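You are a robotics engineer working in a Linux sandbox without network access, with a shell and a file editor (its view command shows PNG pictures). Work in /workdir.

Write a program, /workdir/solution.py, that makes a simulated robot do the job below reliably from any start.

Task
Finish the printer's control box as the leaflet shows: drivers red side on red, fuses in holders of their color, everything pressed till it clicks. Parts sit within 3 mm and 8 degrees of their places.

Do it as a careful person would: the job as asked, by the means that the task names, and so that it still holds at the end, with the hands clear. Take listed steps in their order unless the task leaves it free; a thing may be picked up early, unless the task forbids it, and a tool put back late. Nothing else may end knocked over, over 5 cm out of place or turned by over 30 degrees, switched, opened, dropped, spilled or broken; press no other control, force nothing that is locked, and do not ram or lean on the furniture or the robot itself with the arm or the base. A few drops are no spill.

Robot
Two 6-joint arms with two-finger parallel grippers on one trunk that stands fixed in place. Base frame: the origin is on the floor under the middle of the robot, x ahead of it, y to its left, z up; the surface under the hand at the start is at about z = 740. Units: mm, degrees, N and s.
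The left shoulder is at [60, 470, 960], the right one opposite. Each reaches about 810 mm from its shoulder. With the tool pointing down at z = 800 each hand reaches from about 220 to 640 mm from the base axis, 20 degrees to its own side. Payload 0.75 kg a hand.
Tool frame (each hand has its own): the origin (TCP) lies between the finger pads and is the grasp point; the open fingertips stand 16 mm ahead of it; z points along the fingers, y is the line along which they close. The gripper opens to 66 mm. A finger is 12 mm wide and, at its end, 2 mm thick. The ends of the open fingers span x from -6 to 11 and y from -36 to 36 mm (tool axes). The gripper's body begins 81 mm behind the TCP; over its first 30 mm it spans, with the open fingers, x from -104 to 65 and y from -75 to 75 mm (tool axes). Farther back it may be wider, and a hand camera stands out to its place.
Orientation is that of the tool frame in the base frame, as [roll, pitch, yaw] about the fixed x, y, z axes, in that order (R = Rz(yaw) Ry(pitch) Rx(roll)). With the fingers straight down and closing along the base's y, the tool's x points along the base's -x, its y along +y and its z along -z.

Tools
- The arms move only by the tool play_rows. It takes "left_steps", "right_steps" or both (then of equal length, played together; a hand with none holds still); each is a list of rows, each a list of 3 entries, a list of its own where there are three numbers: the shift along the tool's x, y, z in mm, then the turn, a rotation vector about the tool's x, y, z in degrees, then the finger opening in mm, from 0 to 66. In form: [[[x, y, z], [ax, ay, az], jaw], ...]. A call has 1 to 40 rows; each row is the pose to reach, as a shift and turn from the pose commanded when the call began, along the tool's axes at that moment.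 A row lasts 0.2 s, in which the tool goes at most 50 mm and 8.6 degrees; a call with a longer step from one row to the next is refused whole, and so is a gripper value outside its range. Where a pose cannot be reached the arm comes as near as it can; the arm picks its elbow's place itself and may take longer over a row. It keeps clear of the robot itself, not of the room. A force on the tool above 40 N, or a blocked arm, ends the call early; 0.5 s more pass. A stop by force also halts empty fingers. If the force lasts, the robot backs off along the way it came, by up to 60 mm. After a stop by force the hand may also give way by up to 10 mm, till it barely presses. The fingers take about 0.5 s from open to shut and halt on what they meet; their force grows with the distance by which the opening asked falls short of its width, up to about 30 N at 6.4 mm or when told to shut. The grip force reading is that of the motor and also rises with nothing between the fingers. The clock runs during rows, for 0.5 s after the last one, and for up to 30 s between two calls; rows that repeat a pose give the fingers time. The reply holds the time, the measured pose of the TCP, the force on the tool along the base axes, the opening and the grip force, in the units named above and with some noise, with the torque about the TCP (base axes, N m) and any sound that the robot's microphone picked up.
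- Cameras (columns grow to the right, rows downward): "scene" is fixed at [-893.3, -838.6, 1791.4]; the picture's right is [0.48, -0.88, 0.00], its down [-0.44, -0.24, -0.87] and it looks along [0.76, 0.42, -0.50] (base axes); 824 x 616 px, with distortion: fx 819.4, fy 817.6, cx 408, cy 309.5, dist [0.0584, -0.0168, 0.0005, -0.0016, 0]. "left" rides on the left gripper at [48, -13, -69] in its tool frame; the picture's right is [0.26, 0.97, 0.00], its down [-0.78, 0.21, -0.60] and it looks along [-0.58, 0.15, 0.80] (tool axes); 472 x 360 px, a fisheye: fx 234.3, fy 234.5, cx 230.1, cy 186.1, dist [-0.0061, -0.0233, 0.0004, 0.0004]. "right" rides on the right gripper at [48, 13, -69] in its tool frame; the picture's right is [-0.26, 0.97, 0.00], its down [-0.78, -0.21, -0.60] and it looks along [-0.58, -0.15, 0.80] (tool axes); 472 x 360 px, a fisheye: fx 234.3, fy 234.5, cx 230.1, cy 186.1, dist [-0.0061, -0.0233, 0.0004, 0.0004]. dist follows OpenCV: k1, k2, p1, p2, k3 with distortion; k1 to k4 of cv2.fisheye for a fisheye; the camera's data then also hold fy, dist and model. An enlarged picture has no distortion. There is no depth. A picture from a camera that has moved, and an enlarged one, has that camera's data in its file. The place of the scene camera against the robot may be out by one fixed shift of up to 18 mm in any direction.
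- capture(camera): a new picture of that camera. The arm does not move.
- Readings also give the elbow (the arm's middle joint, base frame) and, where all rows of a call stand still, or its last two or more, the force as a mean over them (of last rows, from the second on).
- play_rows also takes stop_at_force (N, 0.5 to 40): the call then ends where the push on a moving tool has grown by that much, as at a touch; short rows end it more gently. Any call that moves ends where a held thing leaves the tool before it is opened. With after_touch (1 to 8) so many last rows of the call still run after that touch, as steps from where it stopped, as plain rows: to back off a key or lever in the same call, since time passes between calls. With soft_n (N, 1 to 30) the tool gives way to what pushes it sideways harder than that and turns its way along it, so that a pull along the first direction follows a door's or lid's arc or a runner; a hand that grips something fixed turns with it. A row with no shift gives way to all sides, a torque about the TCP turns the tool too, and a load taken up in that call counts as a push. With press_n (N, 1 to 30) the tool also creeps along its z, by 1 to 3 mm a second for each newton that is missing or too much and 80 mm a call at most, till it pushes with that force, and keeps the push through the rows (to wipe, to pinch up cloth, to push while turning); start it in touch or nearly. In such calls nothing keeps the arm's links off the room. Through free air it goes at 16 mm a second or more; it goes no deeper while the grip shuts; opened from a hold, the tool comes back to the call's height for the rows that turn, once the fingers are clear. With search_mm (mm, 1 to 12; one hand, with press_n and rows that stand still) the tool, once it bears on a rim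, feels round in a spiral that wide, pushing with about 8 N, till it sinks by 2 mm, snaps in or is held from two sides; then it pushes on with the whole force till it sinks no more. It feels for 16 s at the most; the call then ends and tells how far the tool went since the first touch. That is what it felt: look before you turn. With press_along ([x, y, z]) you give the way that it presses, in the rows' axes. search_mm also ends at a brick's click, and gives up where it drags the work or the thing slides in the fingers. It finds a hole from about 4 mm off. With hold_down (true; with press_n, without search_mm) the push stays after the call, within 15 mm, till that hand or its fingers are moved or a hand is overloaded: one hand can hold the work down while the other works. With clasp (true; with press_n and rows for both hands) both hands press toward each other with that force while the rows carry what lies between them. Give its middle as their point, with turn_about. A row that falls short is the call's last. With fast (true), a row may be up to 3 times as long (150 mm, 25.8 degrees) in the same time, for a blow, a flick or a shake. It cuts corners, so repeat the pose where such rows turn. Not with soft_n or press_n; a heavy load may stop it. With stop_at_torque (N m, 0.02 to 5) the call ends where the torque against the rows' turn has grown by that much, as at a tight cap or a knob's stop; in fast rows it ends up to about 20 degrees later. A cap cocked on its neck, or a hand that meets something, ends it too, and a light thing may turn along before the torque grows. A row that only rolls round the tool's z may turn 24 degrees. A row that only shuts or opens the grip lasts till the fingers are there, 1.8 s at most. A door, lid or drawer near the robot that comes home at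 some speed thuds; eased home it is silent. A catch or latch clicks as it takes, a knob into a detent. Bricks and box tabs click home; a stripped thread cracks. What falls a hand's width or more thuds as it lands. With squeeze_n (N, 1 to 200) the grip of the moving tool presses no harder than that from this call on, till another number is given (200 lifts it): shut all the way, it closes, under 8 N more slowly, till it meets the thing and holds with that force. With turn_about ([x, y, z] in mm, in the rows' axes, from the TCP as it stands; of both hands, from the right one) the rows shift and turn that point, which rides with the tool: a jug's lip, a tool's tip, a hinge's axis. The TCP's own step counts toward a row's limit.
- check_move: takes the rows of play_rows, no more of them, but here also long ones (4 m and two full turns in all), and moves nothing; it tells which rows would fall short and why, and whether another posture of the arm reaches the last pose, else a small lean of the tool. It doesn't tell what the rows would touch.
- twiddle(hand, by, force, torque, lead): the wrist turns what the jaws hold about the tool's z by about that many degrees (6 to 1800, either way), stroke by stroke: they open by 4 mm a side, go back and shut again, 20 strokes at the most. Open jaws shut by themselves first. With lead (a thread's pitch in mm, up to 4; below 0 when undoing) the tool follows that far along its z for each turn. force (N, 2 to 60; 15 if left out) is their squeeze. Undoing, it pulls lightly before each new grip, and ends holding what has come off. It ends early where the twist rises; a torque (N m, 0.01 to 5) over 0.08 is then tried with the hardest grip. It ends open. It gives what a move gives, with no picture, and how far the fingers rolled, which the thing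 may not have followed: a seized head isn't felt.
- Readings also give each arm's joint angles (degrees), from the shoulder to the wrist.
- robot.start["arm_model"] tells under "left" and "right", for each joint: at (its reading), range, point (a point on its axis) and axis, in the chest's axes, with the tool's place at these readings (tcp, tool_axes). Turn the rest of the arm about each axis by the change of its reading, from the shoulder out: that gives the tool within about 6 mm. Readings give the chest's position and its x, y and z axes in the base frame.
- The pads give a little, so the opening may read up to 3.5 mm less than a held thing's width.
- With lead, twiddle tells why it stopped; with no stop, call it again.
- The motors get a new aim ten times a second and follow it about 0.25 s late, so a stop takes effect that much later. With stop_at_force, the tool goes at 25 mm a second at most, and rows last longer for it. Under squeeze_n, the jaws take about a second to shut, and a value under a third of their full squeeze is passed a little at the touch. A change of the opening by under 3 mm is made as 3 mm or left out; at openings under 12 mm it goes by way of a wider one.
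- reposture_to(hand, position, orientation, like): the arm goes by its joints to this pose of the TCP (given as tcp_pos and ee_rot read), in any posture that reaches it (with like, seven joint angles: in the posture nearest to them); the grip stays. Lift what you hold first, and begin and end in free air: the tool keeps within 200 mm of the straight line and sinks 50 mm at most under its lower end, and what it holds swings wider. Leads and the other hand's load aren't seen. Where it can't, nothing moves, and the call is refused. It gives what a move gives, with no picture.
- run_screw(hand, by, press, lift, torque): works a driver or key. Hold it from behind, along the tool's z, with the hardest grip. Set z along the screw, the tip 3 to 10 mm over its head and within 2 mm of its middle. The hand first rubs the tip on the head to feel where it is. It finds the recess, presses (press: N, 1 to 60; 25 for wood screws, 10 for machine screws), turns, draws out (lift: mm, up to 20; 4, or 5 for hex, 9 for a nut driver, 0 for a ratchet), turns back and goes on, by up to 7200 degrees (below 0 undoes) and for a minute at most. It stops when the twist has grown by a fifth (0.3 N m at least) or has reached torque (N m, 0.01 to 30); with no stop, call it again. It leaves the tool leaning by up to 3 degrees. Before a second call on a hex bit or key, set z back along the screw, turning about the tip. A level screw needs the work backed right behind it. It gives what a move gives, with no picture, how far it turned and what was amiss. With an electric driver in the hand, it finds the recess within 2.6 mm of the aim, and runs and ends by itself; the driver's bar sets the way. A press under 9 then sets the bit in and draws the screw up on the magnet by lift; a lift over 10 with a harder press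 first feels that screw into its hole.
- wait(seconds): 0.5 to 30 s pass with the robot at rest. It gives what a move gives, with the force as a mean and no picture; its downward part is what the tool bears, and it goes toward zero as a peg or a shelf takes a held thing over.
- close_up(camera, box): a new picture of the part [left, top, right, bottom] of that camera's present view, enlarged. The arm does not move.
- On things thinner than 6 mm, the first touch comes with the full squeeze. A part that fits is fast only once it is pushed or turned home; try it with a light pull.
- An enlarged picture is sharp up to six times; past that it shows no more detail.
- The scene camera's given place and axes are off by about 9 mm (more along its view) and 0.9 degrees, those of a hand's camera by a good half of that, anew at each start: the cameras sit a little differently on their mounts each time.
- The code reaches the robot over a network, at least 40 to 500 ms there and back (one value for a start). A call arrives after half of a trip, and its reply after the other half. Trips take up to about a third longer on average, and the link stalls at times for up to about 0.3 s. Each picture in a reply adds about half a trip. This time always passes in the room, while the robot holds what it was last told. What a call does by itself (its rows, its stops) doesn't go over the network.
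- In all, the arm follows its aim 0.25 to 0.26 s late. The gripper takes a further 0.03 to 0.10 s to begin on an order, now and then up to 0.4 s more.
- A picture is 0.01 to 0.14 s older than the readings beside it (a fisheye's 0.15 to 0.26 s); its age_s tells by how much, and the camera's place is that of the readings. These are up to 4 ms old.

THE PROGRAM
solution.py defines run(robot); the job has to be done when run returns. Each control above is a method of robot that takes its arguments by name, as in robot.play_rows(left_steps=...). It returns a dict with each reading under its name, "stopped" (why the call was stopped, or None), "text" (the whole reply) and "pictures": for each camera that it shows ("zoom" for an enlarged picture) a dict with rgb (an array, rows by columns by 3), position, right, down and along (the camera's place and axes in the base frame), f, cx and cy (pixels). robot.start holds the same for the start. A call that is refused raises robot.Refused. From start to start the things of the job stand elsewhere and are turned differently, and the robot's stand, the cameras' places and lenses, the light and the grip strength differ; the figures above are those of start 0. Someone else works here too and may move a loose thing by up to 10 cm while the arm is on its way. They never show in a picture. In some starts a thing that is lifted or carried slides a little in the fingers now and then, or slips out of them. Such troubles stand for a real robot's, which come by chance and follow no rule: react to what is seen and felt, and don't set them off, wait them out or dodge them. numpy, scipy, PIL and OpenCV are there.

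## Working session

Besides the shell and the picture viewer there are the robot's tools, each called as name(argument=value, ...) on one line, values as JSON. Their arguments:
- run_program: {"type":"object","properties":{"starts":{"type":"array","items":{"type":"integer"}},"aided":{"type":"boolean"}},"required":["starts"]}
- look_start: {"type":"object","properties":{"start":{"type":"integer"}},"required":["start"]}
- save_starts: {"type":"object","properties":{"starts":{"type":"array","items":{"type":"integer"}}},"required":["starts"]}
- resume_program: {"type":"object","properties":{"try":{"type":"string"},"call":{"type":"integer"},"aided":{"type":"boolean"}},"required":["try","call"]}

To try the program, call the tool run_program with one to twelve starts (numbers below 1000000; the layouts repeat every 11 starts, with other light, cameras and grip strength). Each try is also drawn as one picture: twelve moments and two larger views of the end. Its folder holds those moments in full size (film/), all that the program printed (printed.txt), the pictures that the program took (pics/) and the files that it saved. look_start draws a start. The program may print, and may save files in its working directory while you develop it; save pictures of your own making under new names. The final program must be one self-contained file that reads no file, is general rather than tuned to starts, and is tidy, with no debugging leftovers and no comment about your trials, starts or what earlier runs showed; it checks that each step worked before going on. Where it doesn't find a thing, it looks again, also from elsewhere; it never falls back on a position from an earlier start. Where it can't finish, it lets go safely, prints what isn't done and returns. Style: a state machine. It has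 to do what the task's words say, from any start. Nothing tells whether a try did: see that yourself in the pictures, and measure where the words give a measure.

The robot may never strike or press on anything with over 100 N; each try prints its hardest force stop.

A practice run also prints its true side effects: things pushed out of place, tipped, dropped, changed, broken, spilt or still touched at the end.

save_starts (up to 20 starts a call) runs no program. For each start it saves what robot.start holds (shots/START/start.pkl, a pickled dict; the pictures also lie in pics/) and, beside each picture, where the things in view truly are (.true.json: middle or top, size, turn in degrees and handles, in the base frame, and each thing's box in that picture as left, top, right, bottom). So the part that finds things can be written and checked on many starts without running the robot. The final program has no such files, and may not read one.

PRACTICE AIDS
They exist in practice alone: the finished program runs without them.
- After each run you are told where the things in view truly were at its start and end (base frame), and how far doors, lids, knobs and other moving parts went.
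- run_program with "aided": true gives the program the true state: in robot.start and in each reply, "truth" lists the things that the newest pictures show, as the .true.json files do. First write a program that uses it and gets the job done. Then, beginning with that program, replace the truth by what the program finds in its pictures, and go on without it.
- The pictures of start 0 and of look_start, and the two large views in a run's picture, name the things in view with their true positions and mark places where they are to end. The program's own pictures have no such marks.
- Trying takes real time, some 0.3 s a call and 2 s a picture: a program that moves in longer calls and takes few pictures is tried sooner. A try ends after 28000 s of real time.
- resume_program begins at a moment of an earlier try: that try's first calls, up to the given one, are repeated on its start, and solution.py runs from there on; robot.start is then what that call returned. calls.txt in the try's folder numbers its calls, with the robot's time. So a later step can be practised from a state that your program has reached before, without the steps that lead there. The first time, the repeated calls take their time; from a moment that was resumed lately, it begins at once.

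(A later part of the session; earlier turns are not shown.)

run_program(starts=[7], aided=true)

```text
start 7: the program ran to its end; ended at 211 s after 213 calls; force stops 0; side effects: none; picture: runs/009_start7/film.png
truly, at the start (base frame, mm): control box middle [596.0, 125.0, 784.0], turned 160.0 degrees; stepper driver middle [524.0, -8.0, 747.0], turned -109.0 degrees; stepper driver middle [401.0, 171.0, 747.0], turned -122.0 degrees; stepper driver middle [524.0, 338.0, 747.0], turned 165.0 degrees; stepper driver middle [627.0, 328.0, 747.0], turned -164.0 degrees; red fuse middle [670.0, 422.0, 743.0], turned 114.0 degrees; yellow fuse middle [564.0, 290.0, 743.0], turned -96.0 degrees; box cover middle [599.0, -141.0, 768.0], turned 4.0 degrees; menu knob middle [472.0, -72.0, 749.0], turned 0.0 degrees; fuse rack middle [697.0, 305.0, 746.0], turned -90.0 degrees
truly, at the end (base frame, mm): control box middle [596.0, 125.0, 784.0], turned 160.0 degrees; stepper driver middle [524.0, -8.0, 747.0], turned -109.0 degrees; stepper driver middle [401.0, 171.0, 747.0], turned -122.0 degrees; stepper driver middle [524.0, 338.0, 747.0], turned 165.0 degrees; stepper driver middle [627.0, 328.0, 747.0], turned -164.0 degrees; red fuse middle [670.0, 422.0, 743.0], turned 114.0 degrees; yellow fuse middle [564.0, 290.0, 743.0], turned -96.0 degrees; box cover middle [599.0, -141.0, 768.0], turned 4.0 degrees; menu knob middle [472.0, -72.0, 749.0], turned 0.0 degrees
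0, 19.0, 19.0], 'yaw': -96.0, 'tilt': 88, 'foot_top_z': [739.0, 746.0]}, {'name': 'box cover', 'centre': [599.0, -141.0, 768.0], 'size': [186.0, 126.0, 56.0], 'yaw': 4.0, 'tilt': 0, 'foot_top_z': [740.0, 796.0]}, {'name': 'menu knob', 'centre': [472.0, -72.0, 749.0], 'size': [25.0, 25.0, 18.0], 'yaw': 0.0, 'tilt': 0, 'foot_top_z': [740.0, 758.0]}], 'pictures': {}}
{'stopped': "stopped in row 12 (right hand): the force on the tool changed by as much as was asked; the commanded pose now lies on the row's line, as far along as the tool got", 'time_s': 195.4, 'right_tcp_pos': [327.9, -250.5, 757.3], 'right_ee_rot': [-179.8, -0.5, -159.7], 'right_wrist_force': [0.9, 1.0, 1.3], 'right_torque': [0.08, -0.05, 0.06], 'right_grip_width': 0.0, 'right_gripper_force': 25.7, 'right_joint angles': [39.3, 25.1, 0.0, 121.1, 0.1, 34.3, 19.0], 'right_elbow': [200.0, -354.9, 1205.8], "right joints allow a turn about the tool's z of": [150.0, -190.0], 'chest position': [0.2, 0.1, 959.9], 'chest axes': [[1.0, 0.0, 0.0], [0.0, 1.0, 0.0], [0.0, 0.0, 1.0]], 'stopped in row 12 (right hand)': "the force on the tool changed by as much as was asked; the commanded pose now lies on the row's line, as far along as the tool got", 'pictures': {}} time_s: 195.4
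left_tcp_pos: [301.0, 299.4, 1000.4]
left_ee_rot: [180.0, 0.0, -180.0]
left_wrist_force: [-0.7, -0.3, 0.0]
left_torque: [-0.01, 0.01, -0.01]
left_grip_width: 65.9
left_gripper_force: 0.1
[327.8, -250.6, 757.3] [1.5, 1.6, 0.0]
[325.6, -253.0, 773.0] [2.7, 2.2, -3.6]
{'stopped': None, 'time_s': 202.5, 'right_tcp_pos': [328.4, -250.5, 757.6], 'right_ee_rot': [-179.9, -0.2, -159.6], 'right_wrist_force': [-1.7, 0.4, 7.3], 'right_mean force': [0.03, 0.71, 4.21], 'right_torque': [-0.01, -0.04, 0.05], 'right_grip_width': 0.0, 'right_gripper_force': 26.2, 'right_joint angles': [39.3, 25.1, 0.0, 121.2, -0.1, 34.0, 19.0], 'right_elbow': [200.0, -354.9, 1206.8], "right joints allow a turn about the tool's z of": [150.0, -190.0], 'chest position': [0.1, 0.2, 959.9], 'chest axes': [[1.0, 0.0, 0.0001], [0.0, 1.0, -0.0001], [-0.0001, 0.0001, 1.0]], 'pictures': {}} time_s: 202.5
left_tcp_pos: [301.0, 299.4, 1000.4]
left_ee_rot: [180.0, 0.0, -180.0]
left_wrist_force: [-0.5, -0.1, -0.2]
left_mean force: [0.05, -0.03, -0.1]
left_torque: [-0.02, 0.03, -0.04]
left_gr
[328.4, -250.5, 757.6] [0.3, 0.5, 5.7]
[328.6, -250.5, 757.2] [-179.9, -0.2, -159.7] [-7.2, -4.4, 27.1] None
[328.6, -250.5, 757.2] [-7.3, -4.6, 27.0]
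[324.6, -254.9, 769.5] [1.3, 1.7, -4.6]
```

```bash
cd /workdir; cat runs/*start7/printed.txt | cut -c1-900
```

```text
0 [ 0.09  0.   -0.1  -0.07 -0.14 -0.16  0.   -0.09 -0.04  0.06  0.21  0.31  0.41  0.32  0.41  0.27  0.06  0.23  0.31  0.4   0.48  0.28  0.27  0.25  0.31  0.41  0.39  0.29  0.16  0.06 -0.03 -0.12 -0.2
 -0.23 -0.16 -0.23]
1 [-0.23 -0.44 -0.63 -0.69 -0.62 -0.62 -0.76 -0.81 -0.71 -0.45 -0.3  -0.02  0.15  0.35  0.55  0.57  0.24  0.44  0.33  0.5   0.52  0.65  0.44  0.47  0.61  0.38  0.4   0.17 -0.02 -0.25 -0.43 -0.6  -0.76
 -0.84 -0.72 -0.66]
2 [-0.07 -0.02 -0.17 -0.31 -0.35 -0.21 -0.29 -0.44 -0.48 -0.28 -0.14  0.04  0.19  0.31  0.42  0.33  0.42  0.31  0.36  0.49  0.57  0.35  0.56  0.66  0.57  0.52  0.46  0.27  0.19  0.01 -0.11 -0.19 -0.31
 -0.26 -0.07 -0.09]
3 [ 0.5   0.4   0.3   0.55  0.58  0.48  0.38  0.28  0.18  0.28  0.38  0.48  0.58  0.68  0.78  0.88  0.37  0.6   0.7   0.8   0.86  0.96  1.06  1.03  0.57  0.67  0.77  0.54  0.44  0.34  0.24  0.27  0.17
  0.07 -0.03 -0.13]
4 [ 0.12 -0.07 -0.34 -0.44 -0.54 -0.53 -0.16 -0.26 -0.16 -0.06  0.   -0.22 -0.14 -0.05  0.05  0.03  0.13  0.33 -0.2   0.    0.1   0.2   0.3  -0.03 -0.18 -0.17 -0.28 -0.39 -0.13 -0.23 -0.34 -0.47]
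5 [-0.31  0.04 -0.26 -0.34 -0.66 -0.87 -0.67 -0.4  -0.21 -0.01 -0.27 -0.04  0.16  0.31 -0.5  -0.32 -0.06  0.05 -0.14 -0.31 -0.51 -0.64 -0.84 -0.93]
time_s: 190.4
left_tcp_pos: [301.0, 299.4, 1000.3]
left_ee_rot: [180.0, 0.0, -180.0]
left_wrist_force: [-0.1, 0.3, -1.1]
left_torque: [-0.03, 0.01, 0.03]
left_grip_width: 65.9
left_gripper_force: 0.1
left_joint angles: [35.2, -10.7, 0.0, 113.4, 0.1, 77.4, 35.2]
left_elbow: [62.1, 468.1, 1266.1]
right_tcp_pos: [328.8, -249.4, 798.8]
right_ee_rot: [179.9, -0.4, -159.8]
right_wrist_force: [0.5, 0.2, 1.9]
right_torque: [-0.01, 0.06, 0.02]
right_grip_width: 65.9
right_gripper_force: 0.0
right_joint angles: [39.2, 18.7, 0.0, 120.4, 0.4, 41.2, 18.7]
right_elbow: [178.0, -373.9, 1225.0]
chest position dict_keys(['stopped', 'text', 'time_s', 'left_tcp_pos', 'left_ee_rot', 'left_wrist_force', 'left_torque', 'left_grip_width', 'left_gripper_force', 'left_joint angles', 'left_elbow', 'right_tcp_pos', 'right_ee_rot', 'right_wrist_force', 'right_torque', 'right_grip_width', 'right_gripper_force', 'right_joint angles', 'right_elbow', 'chest position', 'chest axes', 'truth', 'pictures']) 1.0538201332092285
[-1.2   0.6  -1.2  -0.04  0.41  0.2 ]
{'stopped': None, 'text': 'right hand would fall short: row 2 (row 2: joint 2 at its end (1 is at the shoulder); short by 139.0 mm and 0.0 degrees; no clear posture reaches the last pose from here)', 'right hand would fall short': 'row 2 (row 2: joint 2 at its end (1 is at the shoulder); short by 139.0 mm and 0.0 degrees; no clear posture reaches the last pose from here)', 'truth': [{'name': 'control box', 'centre': [596.0, 125.0, 784.0], 'size': [186.0, 126.0, 88.0], 'yaw': 160.0, 'tilt': 0, 'foot_top_z': [740.0, 828.0]}, {'name': 'stepper driver', 'centre': [524.0, -8.0, 747.0], 'size': [16.0, 20.0,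 22.0], 'yaw': -109.0, 'tilt': 104, 'foot_top_z': [737.0, 757.0]}, {'name': 'stepper driver', 'centre': [401.0, 171.0, 747.0], 'size': [16.0, 20.0, 22.0], 'yaw': -122.0, 'tilt': 104, 'foot_top_z': [737.0, 757.0]}, {'name': 'stepper driver', 'centre': [524.0, 338.0, 747.0], 'size': [16.0, 20.
{'stopped': "stopped in row 12 (right hand): the force on the tool changed by as much as was asked; the commanded pose now lies on the row's line, as far along as the tool got", 'time_s': 195.4, 'right_tcp_pos': [327.9, -250.5, 757.3], 'right_ee_rot': [-179.8, -0.5, -159.7], 'right_wrist_force': [0.9, 1.0, 1.3], 'right_torque': [0.08, -0.05, 0.06], 'right_grip_width': 0.0, 'right_gripper_force': 25.7, 'right_joint angles': [39.3, 25.1, 0.0, 121.1, 0.1, 34.3, 19.0], 'right_elbow': [200.0, -354.9, 1205.8], "right joints allow a turn about the tool's z of": [150.0, -190.0], 'chest position': [0.2, 0.1, 959.9], 'chest axes': [[1.0, 0.0, 0.0], [0.0, 1.0, 0.0], [0.0, 0.0, 1.0]], 'stopped in row 12 (right hand)': "the force on the tool changed by as much as was asked; the commanded pose now lies on the row's line, as far along as the tool got", 'pictures': {}} time_s: 195.4
left_tcp_pos: [301.0, 299.4, 1000.4]
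left_ee_rot: [180.0, 0.0, -180.0]
left_wrist_force: [-0.7, -0.3, 0.0]
left_torque: [-0.01, 0.01, -0.01]
left_grip_width: 65.9
left_gripper_force: 0.1
[327.8, -250.6, 757.3] [1.5, 1.6, 0.0]
[325.6, -253.0, 773.0] [2.7, 2.2, -3.6]
{'stopped': None, 'time_s': 202.5, 'right_tcp_pos': [328.4, -250.5, 757.6], 'right_ee_rot': [-179.9, -0.2, -159.6], 'right_wrist_force': [-1.7, 0.4, 7.3], 'right_mean force': [0.03, 0.71, 4.21], 'right_torque': [-0.01, -0.04, 0.05], 'right_grip_width': 0.0, 'right_gripper_force': 26.2, 'right_joint angles': [39.3, 25.1, 0.0, 121.2, -0.1, 34.0, 19.0], 'right_elbow': [200.0, -354.9, 1206.8], "right joints allow a turn about the tool's z of": [150.0, -190.0], 'chest position': [0.1, 0.2, 959.9], 'chest axes': [[1.0, 0.0, 0.0001], [0.0, 1.0, -0.0001], [-0.0001, 0.0001, 1.0]], 'pictures': {}} time_s: 202.5
left_tcp_pos: [301.0, 299.4, 1000.4]
left_ee_rot: [180.0, 0.0, -180.0]
left_wrist_force: [-0.5, -0.1, -0.2]
left_mean force: [0.05, -0.03, -0.1]
left_torque: [-0.02, 0.03, -0.04]
left_gr
[328.4, -250.5, 757.6] [0.3, 0.5, 5.7]
[328.6, -250.5, 757.2] [-179.9, -0.2, -159.7] [-7.2, -4.4, 27.1] None
[328.6, -250.5, 757.2] [-7.3, -4.6, 27.0]
[324.6, -254.9, 769.5] [1.3, 1.7, -4.6]
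```

```bash
cd /workdir && ls && ls dev runs && wc -l dev/*.py
```

```text
dev
pics
runs
shots
solution.py
start0
dev:
__pycache__
base.py
cal.py
kin.py
mont.py
vis.py

runs:
002_start1
003_start1
004_start1
005_start1
006_start1
007_start2
009_start7
   58 dev/base.py
   39 dev/cal.py
   27 dev/kin.py
   15 dev/mont.py
  144 dev/vis.py
  283 total
```

```bash
cd /workdir && cat dev/base.py dev/kin.py
```

```text
import numpy as np, cv2, time, pickle, os
from scipy.spatial.transform import Rotation as Rot
np.set_printoptions(precision=2,suppress=True,linewidth=200)
def rv(v): return Rot.from_rotvec(np.radians(v)).as_matrix()
def vr(R): return np.degrees(Rot.from_matrix(R).as_rotvec())
def T(R=np.eye(3),p=(0,0,0)):
    M=np.eye(4);M[:3,:3]=R;M[:3,3]=p;return M
def inv(M): return T(M[:3,:3].T,-M[:3,:3].T@M[:3,3])
def eul(e): return Rot.from_euler('xyz',e,degrees=True).as_matrix()
def ele(R): return Rot.from_matrix(R).as_euler('xyz',degrees=True)
def down(yaw=0,tilt=0):
    # yaw: heading of tool -x; tilt>0: fingers point toward heading (camera side down)
    return rv([0,0,yaw])@rv([0,-tilt,0])@np.diag([-1.,1,-1])
class Bot:
    def __init__(s,robot):
        s.r=robot;s.last=robot.start;s.log=[]
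        s.cmd={h:s.pose(h) for h in('left','right')}
        s.jaw={h:s.last[h+'_grip_width'] for h in('left','right')}
    def pose(s,h): return T(eul(s.last[h+'_ee_rot']),s.last[h+'_tcp_pos'])
    def call(s,name,**k):
        r=getattr(s.r,name)(**k)
        if 'left_tcp_pos' in r: s.last=r
        s.log.append((name,k,r))
        return r
    def rows(s,h,G,jaw,v=30,w=6,hold=0):
        D=inv(s.cmd[h])@G;p=D[:3,3];a=vr(D[:3,:3])
        n=int(max(1,np.ceil(np.linalg.norm(p)/v),np.ceil(np.linalg.norm(a)/w)))
        R=[[(p*i/n).tolist(),(a*i/n).tolist(),float(jaw)] for i in range(1,n+1)]
        return R+[R[-1]]*hold
    def move(s,h,G,jaw=None,v=30,w=6,hold=0,**k):
        if jaw is not None: s.jaw[h]=jaw
        R=s.rows(h,G,s.jaw[h],v,w,hold)
        r=s.call('play_rows',**{h+'_steps':R},**k)
        s.cmd[h]=G.copy() if not r['stopped'] else s.pose(h)
        if r['stopped']: print('STOP',r['stopped'])
        return r
    def err(s,h,G):
        P=s.pose(h);return np.r_[P[:3,3]-G[:3,3],vr(P[:3,:3]@G[:3,:3].T)]
    def zoom(s,h,c=(230,186),z=3):
        w,hh=(472/z/2,360/z/2) if h!='scene' else (412/z,308/z)
        r=s.call('close_up',camera=h,box=[c[0]-w,c[1]-hh,c[0]+w,c[1]+hh]);return r['pictures']['zoom']
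    def save(s,name='log.pkl'): pickle.dump(s.log,open(name,'wb'))
def pix(pic,P):
    d=np.asarray(P,float)-pic['position'];v=np.stack([d@pic['right'],d@pic['down'],d@pic['along']],-1)
    if pic.get('model')=='fisheye':
        r=np.hypot(v[...,0],v[...,1]);th=np.arctan2(r,v[...,2]);k=pic['dist']
        td=th*(1+k[0]*th**2+k[1]*th**4+k[2]*th**6+k[3]*th**8);s=td/np.maximum(r,1e-9)
        return np.stack([pic['cx']+pic['f']*v[...,0]*s,pic['cy']+pic['fy']*v[...,1]*s],-1)
    return np.stack([pic['cx']+pic['f']*v[...,0]/v[...,2],pic['cy']+pic['f']*v[...,1]/v[...,2]],-1)
def camT(pic):
    R=np.stack([pic['right'],pic['down'],pic['along']],1);U,_,V=np.linalg.svd(R);return T(U@V,pic['position'])
def zoom_at(b,h,P,half):
    st=b.r.start;p=dict(st['pictures'][h])
    if h!='scene':
        C=b.pose(h)@inv(T(eul(st[h+'_ee_rot']),st[h+'_tcp_pos']))@camT(p)
        p.update(position=C[:3,3],right=C[:3,0],down=C[:3,1],along=C[:3,2])
    u=pix(p,P)
    H,W=p['rgb'].shape[:2];u=np.clip(u,half,[W-half,H-half]);r=b.call('close_up',camera=h,box=[float(x) for x in [u[0]-half,u[1]-half,u[0]+half,u[1]+half]]);return r['pictures']['zoom']
from base import *
class Kin:
    def __init__(s,start,h):
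        m=start['arm_model'][h];J=[0,1,3,4,5,6]
        c=np.array(start['chest position'],float)
        s.at=np.array(m['at'])[J];s.rng=np.array(m['range'])[J]
        s.pt=np.array(m['point'])[J]+[0,0,960];s.ax=np.array(m['axis'])[J];s.ax/=np.linalg.norm(s.ax,axis=1)[:,None]
        R=np.array(m['tool_axes']).T;U,_,V=np.linalg.svd(R)
        s.M=T(U@V,np.array(m['tcp'])+[0,0,960])
    def fk(s,q,jac=False):
        A=np.eye(4);ax=[];pt=[]
        for i in range(6):
            ax.append(A[:3,:3]@s.ax[i]);pt.append(A[:3,:3]@s.pt[i]+A[:3,3])
            R=rv(s.ax[i]*(q[i]-s.at[i]));A=A@T(R,s.pt[i]-R@s.pt[i])
        P=A@s.M
        if not jac: return P
        ax=np.array(ax);pt=np.array(pt)
        return P,np.r_[np.cross(ax,P[:3,3]-pt).T*np.pi/180,ax.T]
    def ik(s,G,q):
        q=np.array(q,float)
        for i in range(30):
            P,J=s.fk(q,True);e=np.r_[G[:3,3]-P[:3,3],vr(G[:3,:3]@P[:3,:3].T)]
            if np.abs(e).max()<1e-3: break
            d=np.linalg.solve(J.T@J+1e-4*np.eye(6),J.T@e);q+=d*min(1,20/np.abs(d).max())
        return q
def jq(r,h): return np.array(r[h+'_joint angles'])[[0,1,3,4,5,6]]
def pose(r,h): return T(eul(r[h+'_ee_rot']),r[h+'_tcp_pos'])
```

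```bash
cd /workdir && cat dev/vis.py; cat dev/cal.py dev/mont.py
```

```text
from base import *
# colour: (brightness, red-green, yellow-blue) and how far each may stray
PAINT={'red':((75,130,70),(35,50,35)),'yellow':((140,35,150),(50,30,70)),'gold':((110,35,90),(70,30,60)),
 'green':((50,-55,10),(22,25,25)),'white':((185,0,5),(60,12,18)),'black':((22,0,0),(16,8,10)),
 'grey':((115,0,0),(75,12,16)),'teal':((90,-85,-45),(45,35,30)),'orange':((105,95,110),(50,45,55)),
 'navy':((35,-15,-40),(20,15,25)),'table':((115,-30,-55),(60,22,28)),'any':((100,0,0),(72,90,90)),'hidden':((0,0,0),(999,999,999))}
NAMES=list(PAINT);MEAN=np.array([PAINT[n][0] for n in NAMES],float);STRAY=np.array([PAINT[n][1] for n in NAMES],float)
_d=MEAN[:,None]-MEAN[None];SIGN=np.sign(_d)*(np.abs(_d)>np.hypot(STRAY[:,None],STRAY[None]))
HIDDEN=NAMES.index('hidden')
def block(x,y,z,colour):
    ring=[(x[0],y[0]),(x[1],y[0]),(x[1],y[1]),(x[0],y[1])]
    return np.array([[(*p,h) for p in ring] for h in z],float),colour
def post(cx,cy,w,d,z,colour): return block((cx-w/2,cx+w/2),(cy-d/2,cy+d/2),z,colour)
def drum(cx,cy,r,z,colour,n=24):
    a=np.arange(n)*2*np.pi/n;r=np.broadcast_to(r,2)
    return np.array([np.c_[cx+q*np.cos(a),cy+q*np.sin(a),np.full(n,h)] for q,h in zip(r,z)]),colour
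def carry(M,P): return np.asarray(P,float)@M[:3,:3].T+M[:3,3]
class Shape:
    def __init__(s,solids):
        N=[];O=[];first=[];paint=[];E=[];EF=[];smooth=[];s.solids=solids
        for (lo,hi),colour in solids:
            n=len(lo);k=len(N);first.append(k);mid=(lo.mean(0)+hi.mean(0))/2
            j=(np.arange(n)+1)%n
            nr=np.r_[np.cross(hi[j]-lo,hi-lo[j]),[np.cross(lo-lo.mean(0),lo[j]-lo.mean(0)).sum(0),np.cross(hi-hi.mean(0),hi[j]-hi.mean(0)).sum(0)]]
            at=np.r_[(lo+hi+lo[j]+hi[j])/4,[lo.mean(0),hi.mean(0)]]
            nr=nr/np.linalg.norm(nr,axis=1)[:,None];nr*=np.sign(((at-mid)*nr).sum(1))[:,None]
            N+=list(nr);O+=list((nr*at).sum(1));paint+=[NAMES.index(colour)]*(n+2)
            for i in range(n):
                E+=[(lo[i],lo[j[i]]),(hi[i],hi[j[i]]),(lo[i],hi[i])];EF+=[(k+i,k+n),(k+i,k+n+1),(k+i,k+(i-1)%n)];smooth+=[False,False,n>8]
        s.normal,s.offset,s.first,s.paint,s.edges,s.beside,s.smooth=map(np.array,(N,O,first,paint,E,EF,smooth))
        s.solid=np.repeat(np.arange(len(first)),np.diff(first+[len(N)]))
        s.corners=s.edges[:,0]
    def cast(s,eye,rays):
        """distance (in ray lengths) to the first face that each ray meets, and that face"""
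        slope=(rays@s.normal.T).astype(np.float32);slope[np.abs(slope)<1e-9]=1e-9
        t=(s.offset-s.normal@eye).astype(np.float32)/slope
        enter=np.where(slope<0,t,-np.inf)
        tin=np.maximum.reduceat(enter,s.first,1);tout=np.minimum.reduceat(np.where(slope>0,t,np.inf),s.first,1)
        tin[(tin>tout)|(tin<0)]=np.inf
        k=tin.argmin(1);d=tin[np.arange(len(k)),k]
        return d,np.where(s.solid==k[:,None],enter,-np.inf).argmax(1)
class View:
    def __init__(s,pic,cam=None,screen=None):
        """cam: camera pose in the working frame; screen: Shape in the working frame that hides things"""
        s.rgb=pic['rgb'];s.f=pic['f'];s.c=np.array([pic['cx'],pic['cy']])-0.5;s.cam=camT(pic) if cam is None else cam;s.screen=screen
        im=cv2.GaussianBlur(s.rgb.astype(np.float32),(0,0),0.8)
        s.lab=im@np.array([[1/3,1,.5],[1/3,-1,.5],[1/3,0,-1]],np.float32)
        s.size=np.array(im.shape[1::-1])
    def px(s,P): return s.c+s.f*P[...,:2]/np.maximum(P[...,2:],1e-3)
    def rays(s,u): return np.c_[(u-s.c)/s.f,np.ones(len(u))]
    def at(s,u):
        u=u.astype(np.float32);return cv2.remap(s.lab,u[...,0],u[...,1],cv2.INTER_LINEAR,borderMode=cv2.BORDER_REPLICATE)
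def outline(shape,pose,v,ground='table',gap=5,most=900):
    """visible edge points of a posed shape: model point, picture normal, expected sign, weight"""
    M=inv(v.cam)@pose;eye=inv(M)[:3,3]
    front=(shape.normal@eye>shape.offset)[shape.beside]
    ok=np.where(shape.smooth,front[:,0]!=front[:,1],front.any(1))&(shape.paint[shape.beside[:,0]]!=HIDDEN)
    ends=carry(M,shape.edges);ok&=(ends[...,2]>5).all(1)
    e=np.flatnonzero(ok);u=v.px(ends[e]);d=u[:,1]-u[:,0];L=np.linalg.norm(d,axis=1)+1e-9
    n=np.minimum(np.floor(L/gap+0.6),400).astype(int)
    i=np.repeat(np.arange(len(e)),n);t=(np.arange(n.sum())-np.repeat(np.cumsum(n)-n,n)+0.5)/n[i]
    P=shape.edges[e[i],0]*(1-t[:,None])+shape.edges[e[i],1]*t[:,None]
    C=carry(M,P);u=v.px(C);keep=np.flatnonzero(((u>4)&(u<v.size-5)).all(1))
    if len(keep)>2*most: keep=keep[np.linspace(0,len(keep)-1,2*most).astype(int)]
    i,t,P,C,u=i[keep],t[keep],P[keep],C[keep],u[keep]
    nrm=(d/L[:,None])[i][:,::-1]*[1,-1]
    if not len(i): return dict(P=P,n=nrm,sign=np.zeros((0,3)),w=t,e=i,t=t,paint=np.zeros((2,0),int))
    rays=v.rays(np.r_[u+nrm*0.8,u-nrm*0.8])
    z,face=shape.cast(eye,rays@M[:3,:3]);z=z.reshape(2,-1);face=face.reshape(2,-1)
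    paint=np.where(np.isfinite(z),shape.paint[face],NAMES.index(ground))
    slack=0.25+5*C[:,2]/v.f
    own=(shape.solid[face]==shape.solid[shape.beside[e[i],0]])&np.isfinite(z)
    seen=own.any(0)&(z.min(0)>C[:,2]-slack)&(paint!=HIDDEN).all(0)
    if v.screen is not None:
        zs,fs=v.screen.cast(v.cam[:3,3],rays@v.cam[:3,:3].T);zs=zs.reshape(2,-1)
        seen&=(zs>C[:,2]).all(0);paint=np.where(zs<z,NAMES.index('any'),paint)
    same=paint[0]==paint[1]
    seen&=~(same&((shape.normal[face[0]]*shape.normal[face[1]]).sum(1)>0.9))
    w=np.where(same,0.25,1.0)
    return dict(P=P[seen],n=nrm[seen],sign=SIGN[paint[0],paint[1]][seen],w=w[seen],e=e[i][seen],t=t[seen],paint=paint[:,seen])
def steps(o,pose,v,reach):
    """edge strength along the normal of each outline point"""
    u=v.px(carry(inv(v.cam)@pose,o['P']));s=np.arange(-reach-2,reach+3)
    at=u[:,None]+s[:,None]*o['n'][:,None];tan=o['n'][:,None,::-1]*[1.5,-1.5]
    F=(v.at(at)+v.at(at+tan)+v.at(at-tan))/3
    g=(F[:,2:]-F[:,:-2])*np.array([1,.8,.8],np.float32);sg=o['sign'][:,None]
    good=np.where(sg==0,0.6*np.abs(g),np.maximum(g*sg,0));bad=np.maximum(-g*sg,0)
    r=np.maximum(np.linalg.norm(good,axis=2)-1.5*np.linalg.norm(bad,axis=2),0)
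    a,b,c=r[:,:-2],r[:,1:-1],r[:,2:]
    peak=(b>a)&(b>=c);where=s[2:-2]+np.where(peak,0.5*(a-c)/np.minimum(a-2*b+c,-1e-6),0)
    return u,where,np.where(peak,b**2/(b**2+9.0**2),0)
def match(o,pose,v,sigma):
    u,where,q=steps(o,pose,v,int(np.ceil(2.5*sigma))+1)
    p=q*np.exp(-0.5*(where/sigma)**2);k=p.argmax(1);i=np.arange(len(k))
    return u,where[i,k],p[i,k]
def nudge(x): return T(rv(x[3:]),x[:3])
def offset(A,B):
    D=inv(A)@B;return np.r_[D[:3,3],vr(D[:3,:3])]
def fit(shape,pose,views,sigmas=(8,5,3,2,1.2),ground='table',prior=None,spread=(20,20,20,15,15,15),most=900,rounds=2):
    """refine pose; prior/spread: expected pose and its spread (mm, degrees) in its own axes"""
    prior=pose if prior is None else prior
    W0=np.diag(1/np.square(np.array(spread,float))) if np.ndim(spread)==1 else spread
    H=W0;shapes=shape if isinstance(shape,list) else [shape]*len(views)
    for sigma in sigmas:
        O=[outline(sh,pose,v,ground,most=most) for sh,v in zip(shapes,views)]
        for _ in range(rounds):
            H=W0.copy();g=-W0@offset(prior,pose)
            for o,v in zip(O,views):
                if not len(o['P']): continue
                u,d,p=match(o,pose,v,sigma)
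                M=inv(v.cam)@pose;C=carry(M,o['P']);n=o['n']
                a=(np.c_[n,-(n*C[:,:2]).sum(1)/C[:,2]]*(v.f/C[:,2:]))@M[:3,:3]
                J=np.c_[a,np.cross(o['P'],a)*np.pi/180];w=o['w']*p/(4*sigma**2)
                H+=J.T@(J*w[:,None]);g+=J.T@(w*d)
            pose=pose@nudge(np.linalg.solve(H,g))
    got=n=0
    for sh,v in zip(shapes,views):
        o=outline(sh,pose,v,ground,most=most)
        if len(o['P']): got+=(match(o,pose,v,max(1.2,sigmas[-1]))[2]*o['w']).sum();n+=o['w'].sum()
    return pose,got/(n+10),np.sqrt(np.diag(np.linalg.inv(H)))
def draw(shape,pose,v,ground='table',k=2,im=None):
    if im is None: im=cv2.resize((255*(v.rgb/255.)**.7).astype(np.uint8),None,fx=k,fy=k,interpolation=cv2.INTER_CUBIC)
    o=outline(shape,pose,v,ground,gap=3,most=3000)
    if len(o['P']):
        u,d,p=match(o,pose,v,1.2)
        for a,q in zip(u,p): cv2.circle(im,tuple(int(x) for x in np.round(((a+.5)*k-.5)*16)),14,(0,255,0) if q>.3 else (255,0,255),-1,cv2.LINE_AA,4)
    return im
def sheet(ims,cols,name='/tmp/m.png',size=None):
    if size: ims=[cv2.resize(i,None,fx=size/max(i.shape[:2]),fy=size/max(i.shape[:2]),interpolation=cv2.INTER_AREA) for i in ims]
    h=max(i.shape[0] for i in ims);w=max(i.shape[1] for i in ims);M=np.zeros((h*((len(ims)+cols-1)//cols),w*cols,3),np.uint8)
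    for j,i in enumerate(ims): M[j//cols*h:j//cols*h+i.shape[0],j%cols*w:j%cols*w+i.shape[1]]=i
    cv2.imwrite(name,M[...,::-1])
def unfish(pic,f=260,size=(640,520),c=None):
    c=np.array(size)/2 if c is None else np.array(c,float)
    X,Y=np.meshgrid((np.arange(size[0])+.5-c[0])/f,(np.arange(size[1])+.5-c[1])/f)
    u=(pix(pic,carry(camT(pic),np.stack([X,Y,np.ones_like(X)],-1)))-.5).astype(np.float32)
    q={k:v for k,v in pic.items() if k not in('model','dist')};q.update(f=f,cx=c[0],cy=c[1],rgb=cv2.remap(pic['rgb'],u[...,0],u[...,1],cv2.INTER_CUBIC));return q
def fingers(o,pad=0,colour='black'):
    S=[]
    for s in (1,-1):
        ring=lambda x0,x1,y0,y1,z:[(x0-pad,s*(o/2+y0-pad),z),(x1+pad,s*(o/2+y0-pad),z),(x1+pad,s*(o/2+y1+pad),z),(x0-pad,s*(o/2+y1+pad),z)]
        S.append((np.array([ring(-19.6,12.76,4.03,19.35,-40),ring(-5,5,-.06,1.6,pad)],float),colour))
        S.append((np.array([ring(-28,21,3,25,-76),ring(-20.6,13.8,3,20.4,-38)],float),'hidden'))
    return S
from vis import *
from kin import *
import glob
from scipy.optimize import least_squares
def load(run):
    L=pickle.load(open(glob.glob(f'/workdir/runs/{run}*')[0]+'/log.pkl','rb'));out=[];last=None
    for n,k,r in L:
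        if 'left_tcp_pos' in r: last=r
        if n=='close_up': out.append(dict(pic=r['pictures']['zoom'],h=k['camera'],read=last))
    return out
def adjust(make,par,free,groups,ground='table',sigmas=(2,1.5,1.2,1.2),hold=0.02):
    """groups: list of [pose, views]; refines the free dimensions and all poses"""
    par=dict(par);p0=np.array([par[k] for k in free])
    for sg in sigmas:
        S=make(par);data=[]
        for g in groups:
            g[0],sc,_=fit(S,g[0],g[1],(sg,sg),ground)
        dS=[make({**par,k:par[k]+1e-3}) for k in free]
        nf=len(free);H=np.zeros((nf+6*len(groups),)*2);b=np.zeros(len(H))
        for gi,(pose,views) in enumerate(groups):
            for vi,v in enumerate(views):
                pick=lambda s:s[vi] if isinstance(s,list) else s
                o=outline(pick(S),pose,v,ground,most=2000)
                if not len(o['P']):continue
                u,d,p=match(o,pose,v,sg);M=inv(v.cam)@pose;C=carry(M,o['P']);n=o['n']
                a=(np.c_[n,-(n*C[:,:2]).sum(1)/C[:,2]]*(v.f/C[:,2:]))@M[:3,:3]
                t=o['t'][:,None]
                Jp=np.stack([((s.edges[o['e'],0]*(1-t)+s.edges[o['e'],1]*t-o['P'])*a).sum(1)*1e3 for s in map(pick,dS)],1)
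                J=np.c_[Jp,a,np.cross(o['P'],a)*np.pi/180];w=o['w']*p/4
                ix=np.r_[np.arange(nf),nf+6*gi+np.arange(6)]
                H[np.ix_(ix,ix)]+=J.T@(J*w[:,None]);b[ix]+=J.T@(w*d)
        H+=np.eye(len(H))*hold
        x=np.linalg.solve(H,b);sd=np.sqrt(np.diag(np.linalg.inv(H)))
        for i,k in enumerate(free): par[k]+=x[i]
        for gi,g in enumerate(groups): g[0]=g[0]@nudge(x[nf+6*gi:nf+6*gi+6])
    S=make(par)
    print({k:round(float(v),2) for k,v in par.items()});print('sd',{k:round(float(s),2) for k,s in zip(free,sd) if s>.08})
    print('scores',[round(float(fit(S,g[0],g[1],(1.2,),ground)[1]),2) for g in groups])
    return par
import sys,glob
from PIL import Image,ImageDraw
# usage: mont.py run first count [cols] [size] [pattern]
run=glob.glob(f'/workdir/runs/{sys.argv[1]}*')[0]
pat=sys.argv[6] if len(sys.argv)>6 else '*_zoom.png'
f=sorted(glob.glob(run+'/pics/'+pat),key=lambda x:int(x.split('/')[-1].split('_')[0]))
if ',' in sys.argv[2]: f=[x for x in f if int(x.split('/')[-1].split('_')[0]) in [int(i) for i in sys.argv[2].split(',') if i]]
else: a=int(sys.argv[2]);f=f[a:a+int(sys.argv[3])]
c=int(sys.argv[4]) if len(sys.argv)>4 else 3;S=int(sys.argv[5]) if len(sys.argv)>5 else 472
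M=Image.new('RGB',(c*S,S*((len(f)+c-1)//c)))
for i,x in enumerate(f):
    im=Image.open(x).convert('RGB');k=S/max(im.size);im=im.resize((int(im.size[0]*k),int(im.size[1]*k)),Image.LANCZOS)
    im=im.point(lambda v:255*(v/255)**0.75)
    ImageDraw.Draw(im).text((3,3),x.split('/')[-1],fill=(255,255,0));M.paste(im,((i%c)*S,(i//c)*S))
M.save('/tmp/m.png')
```

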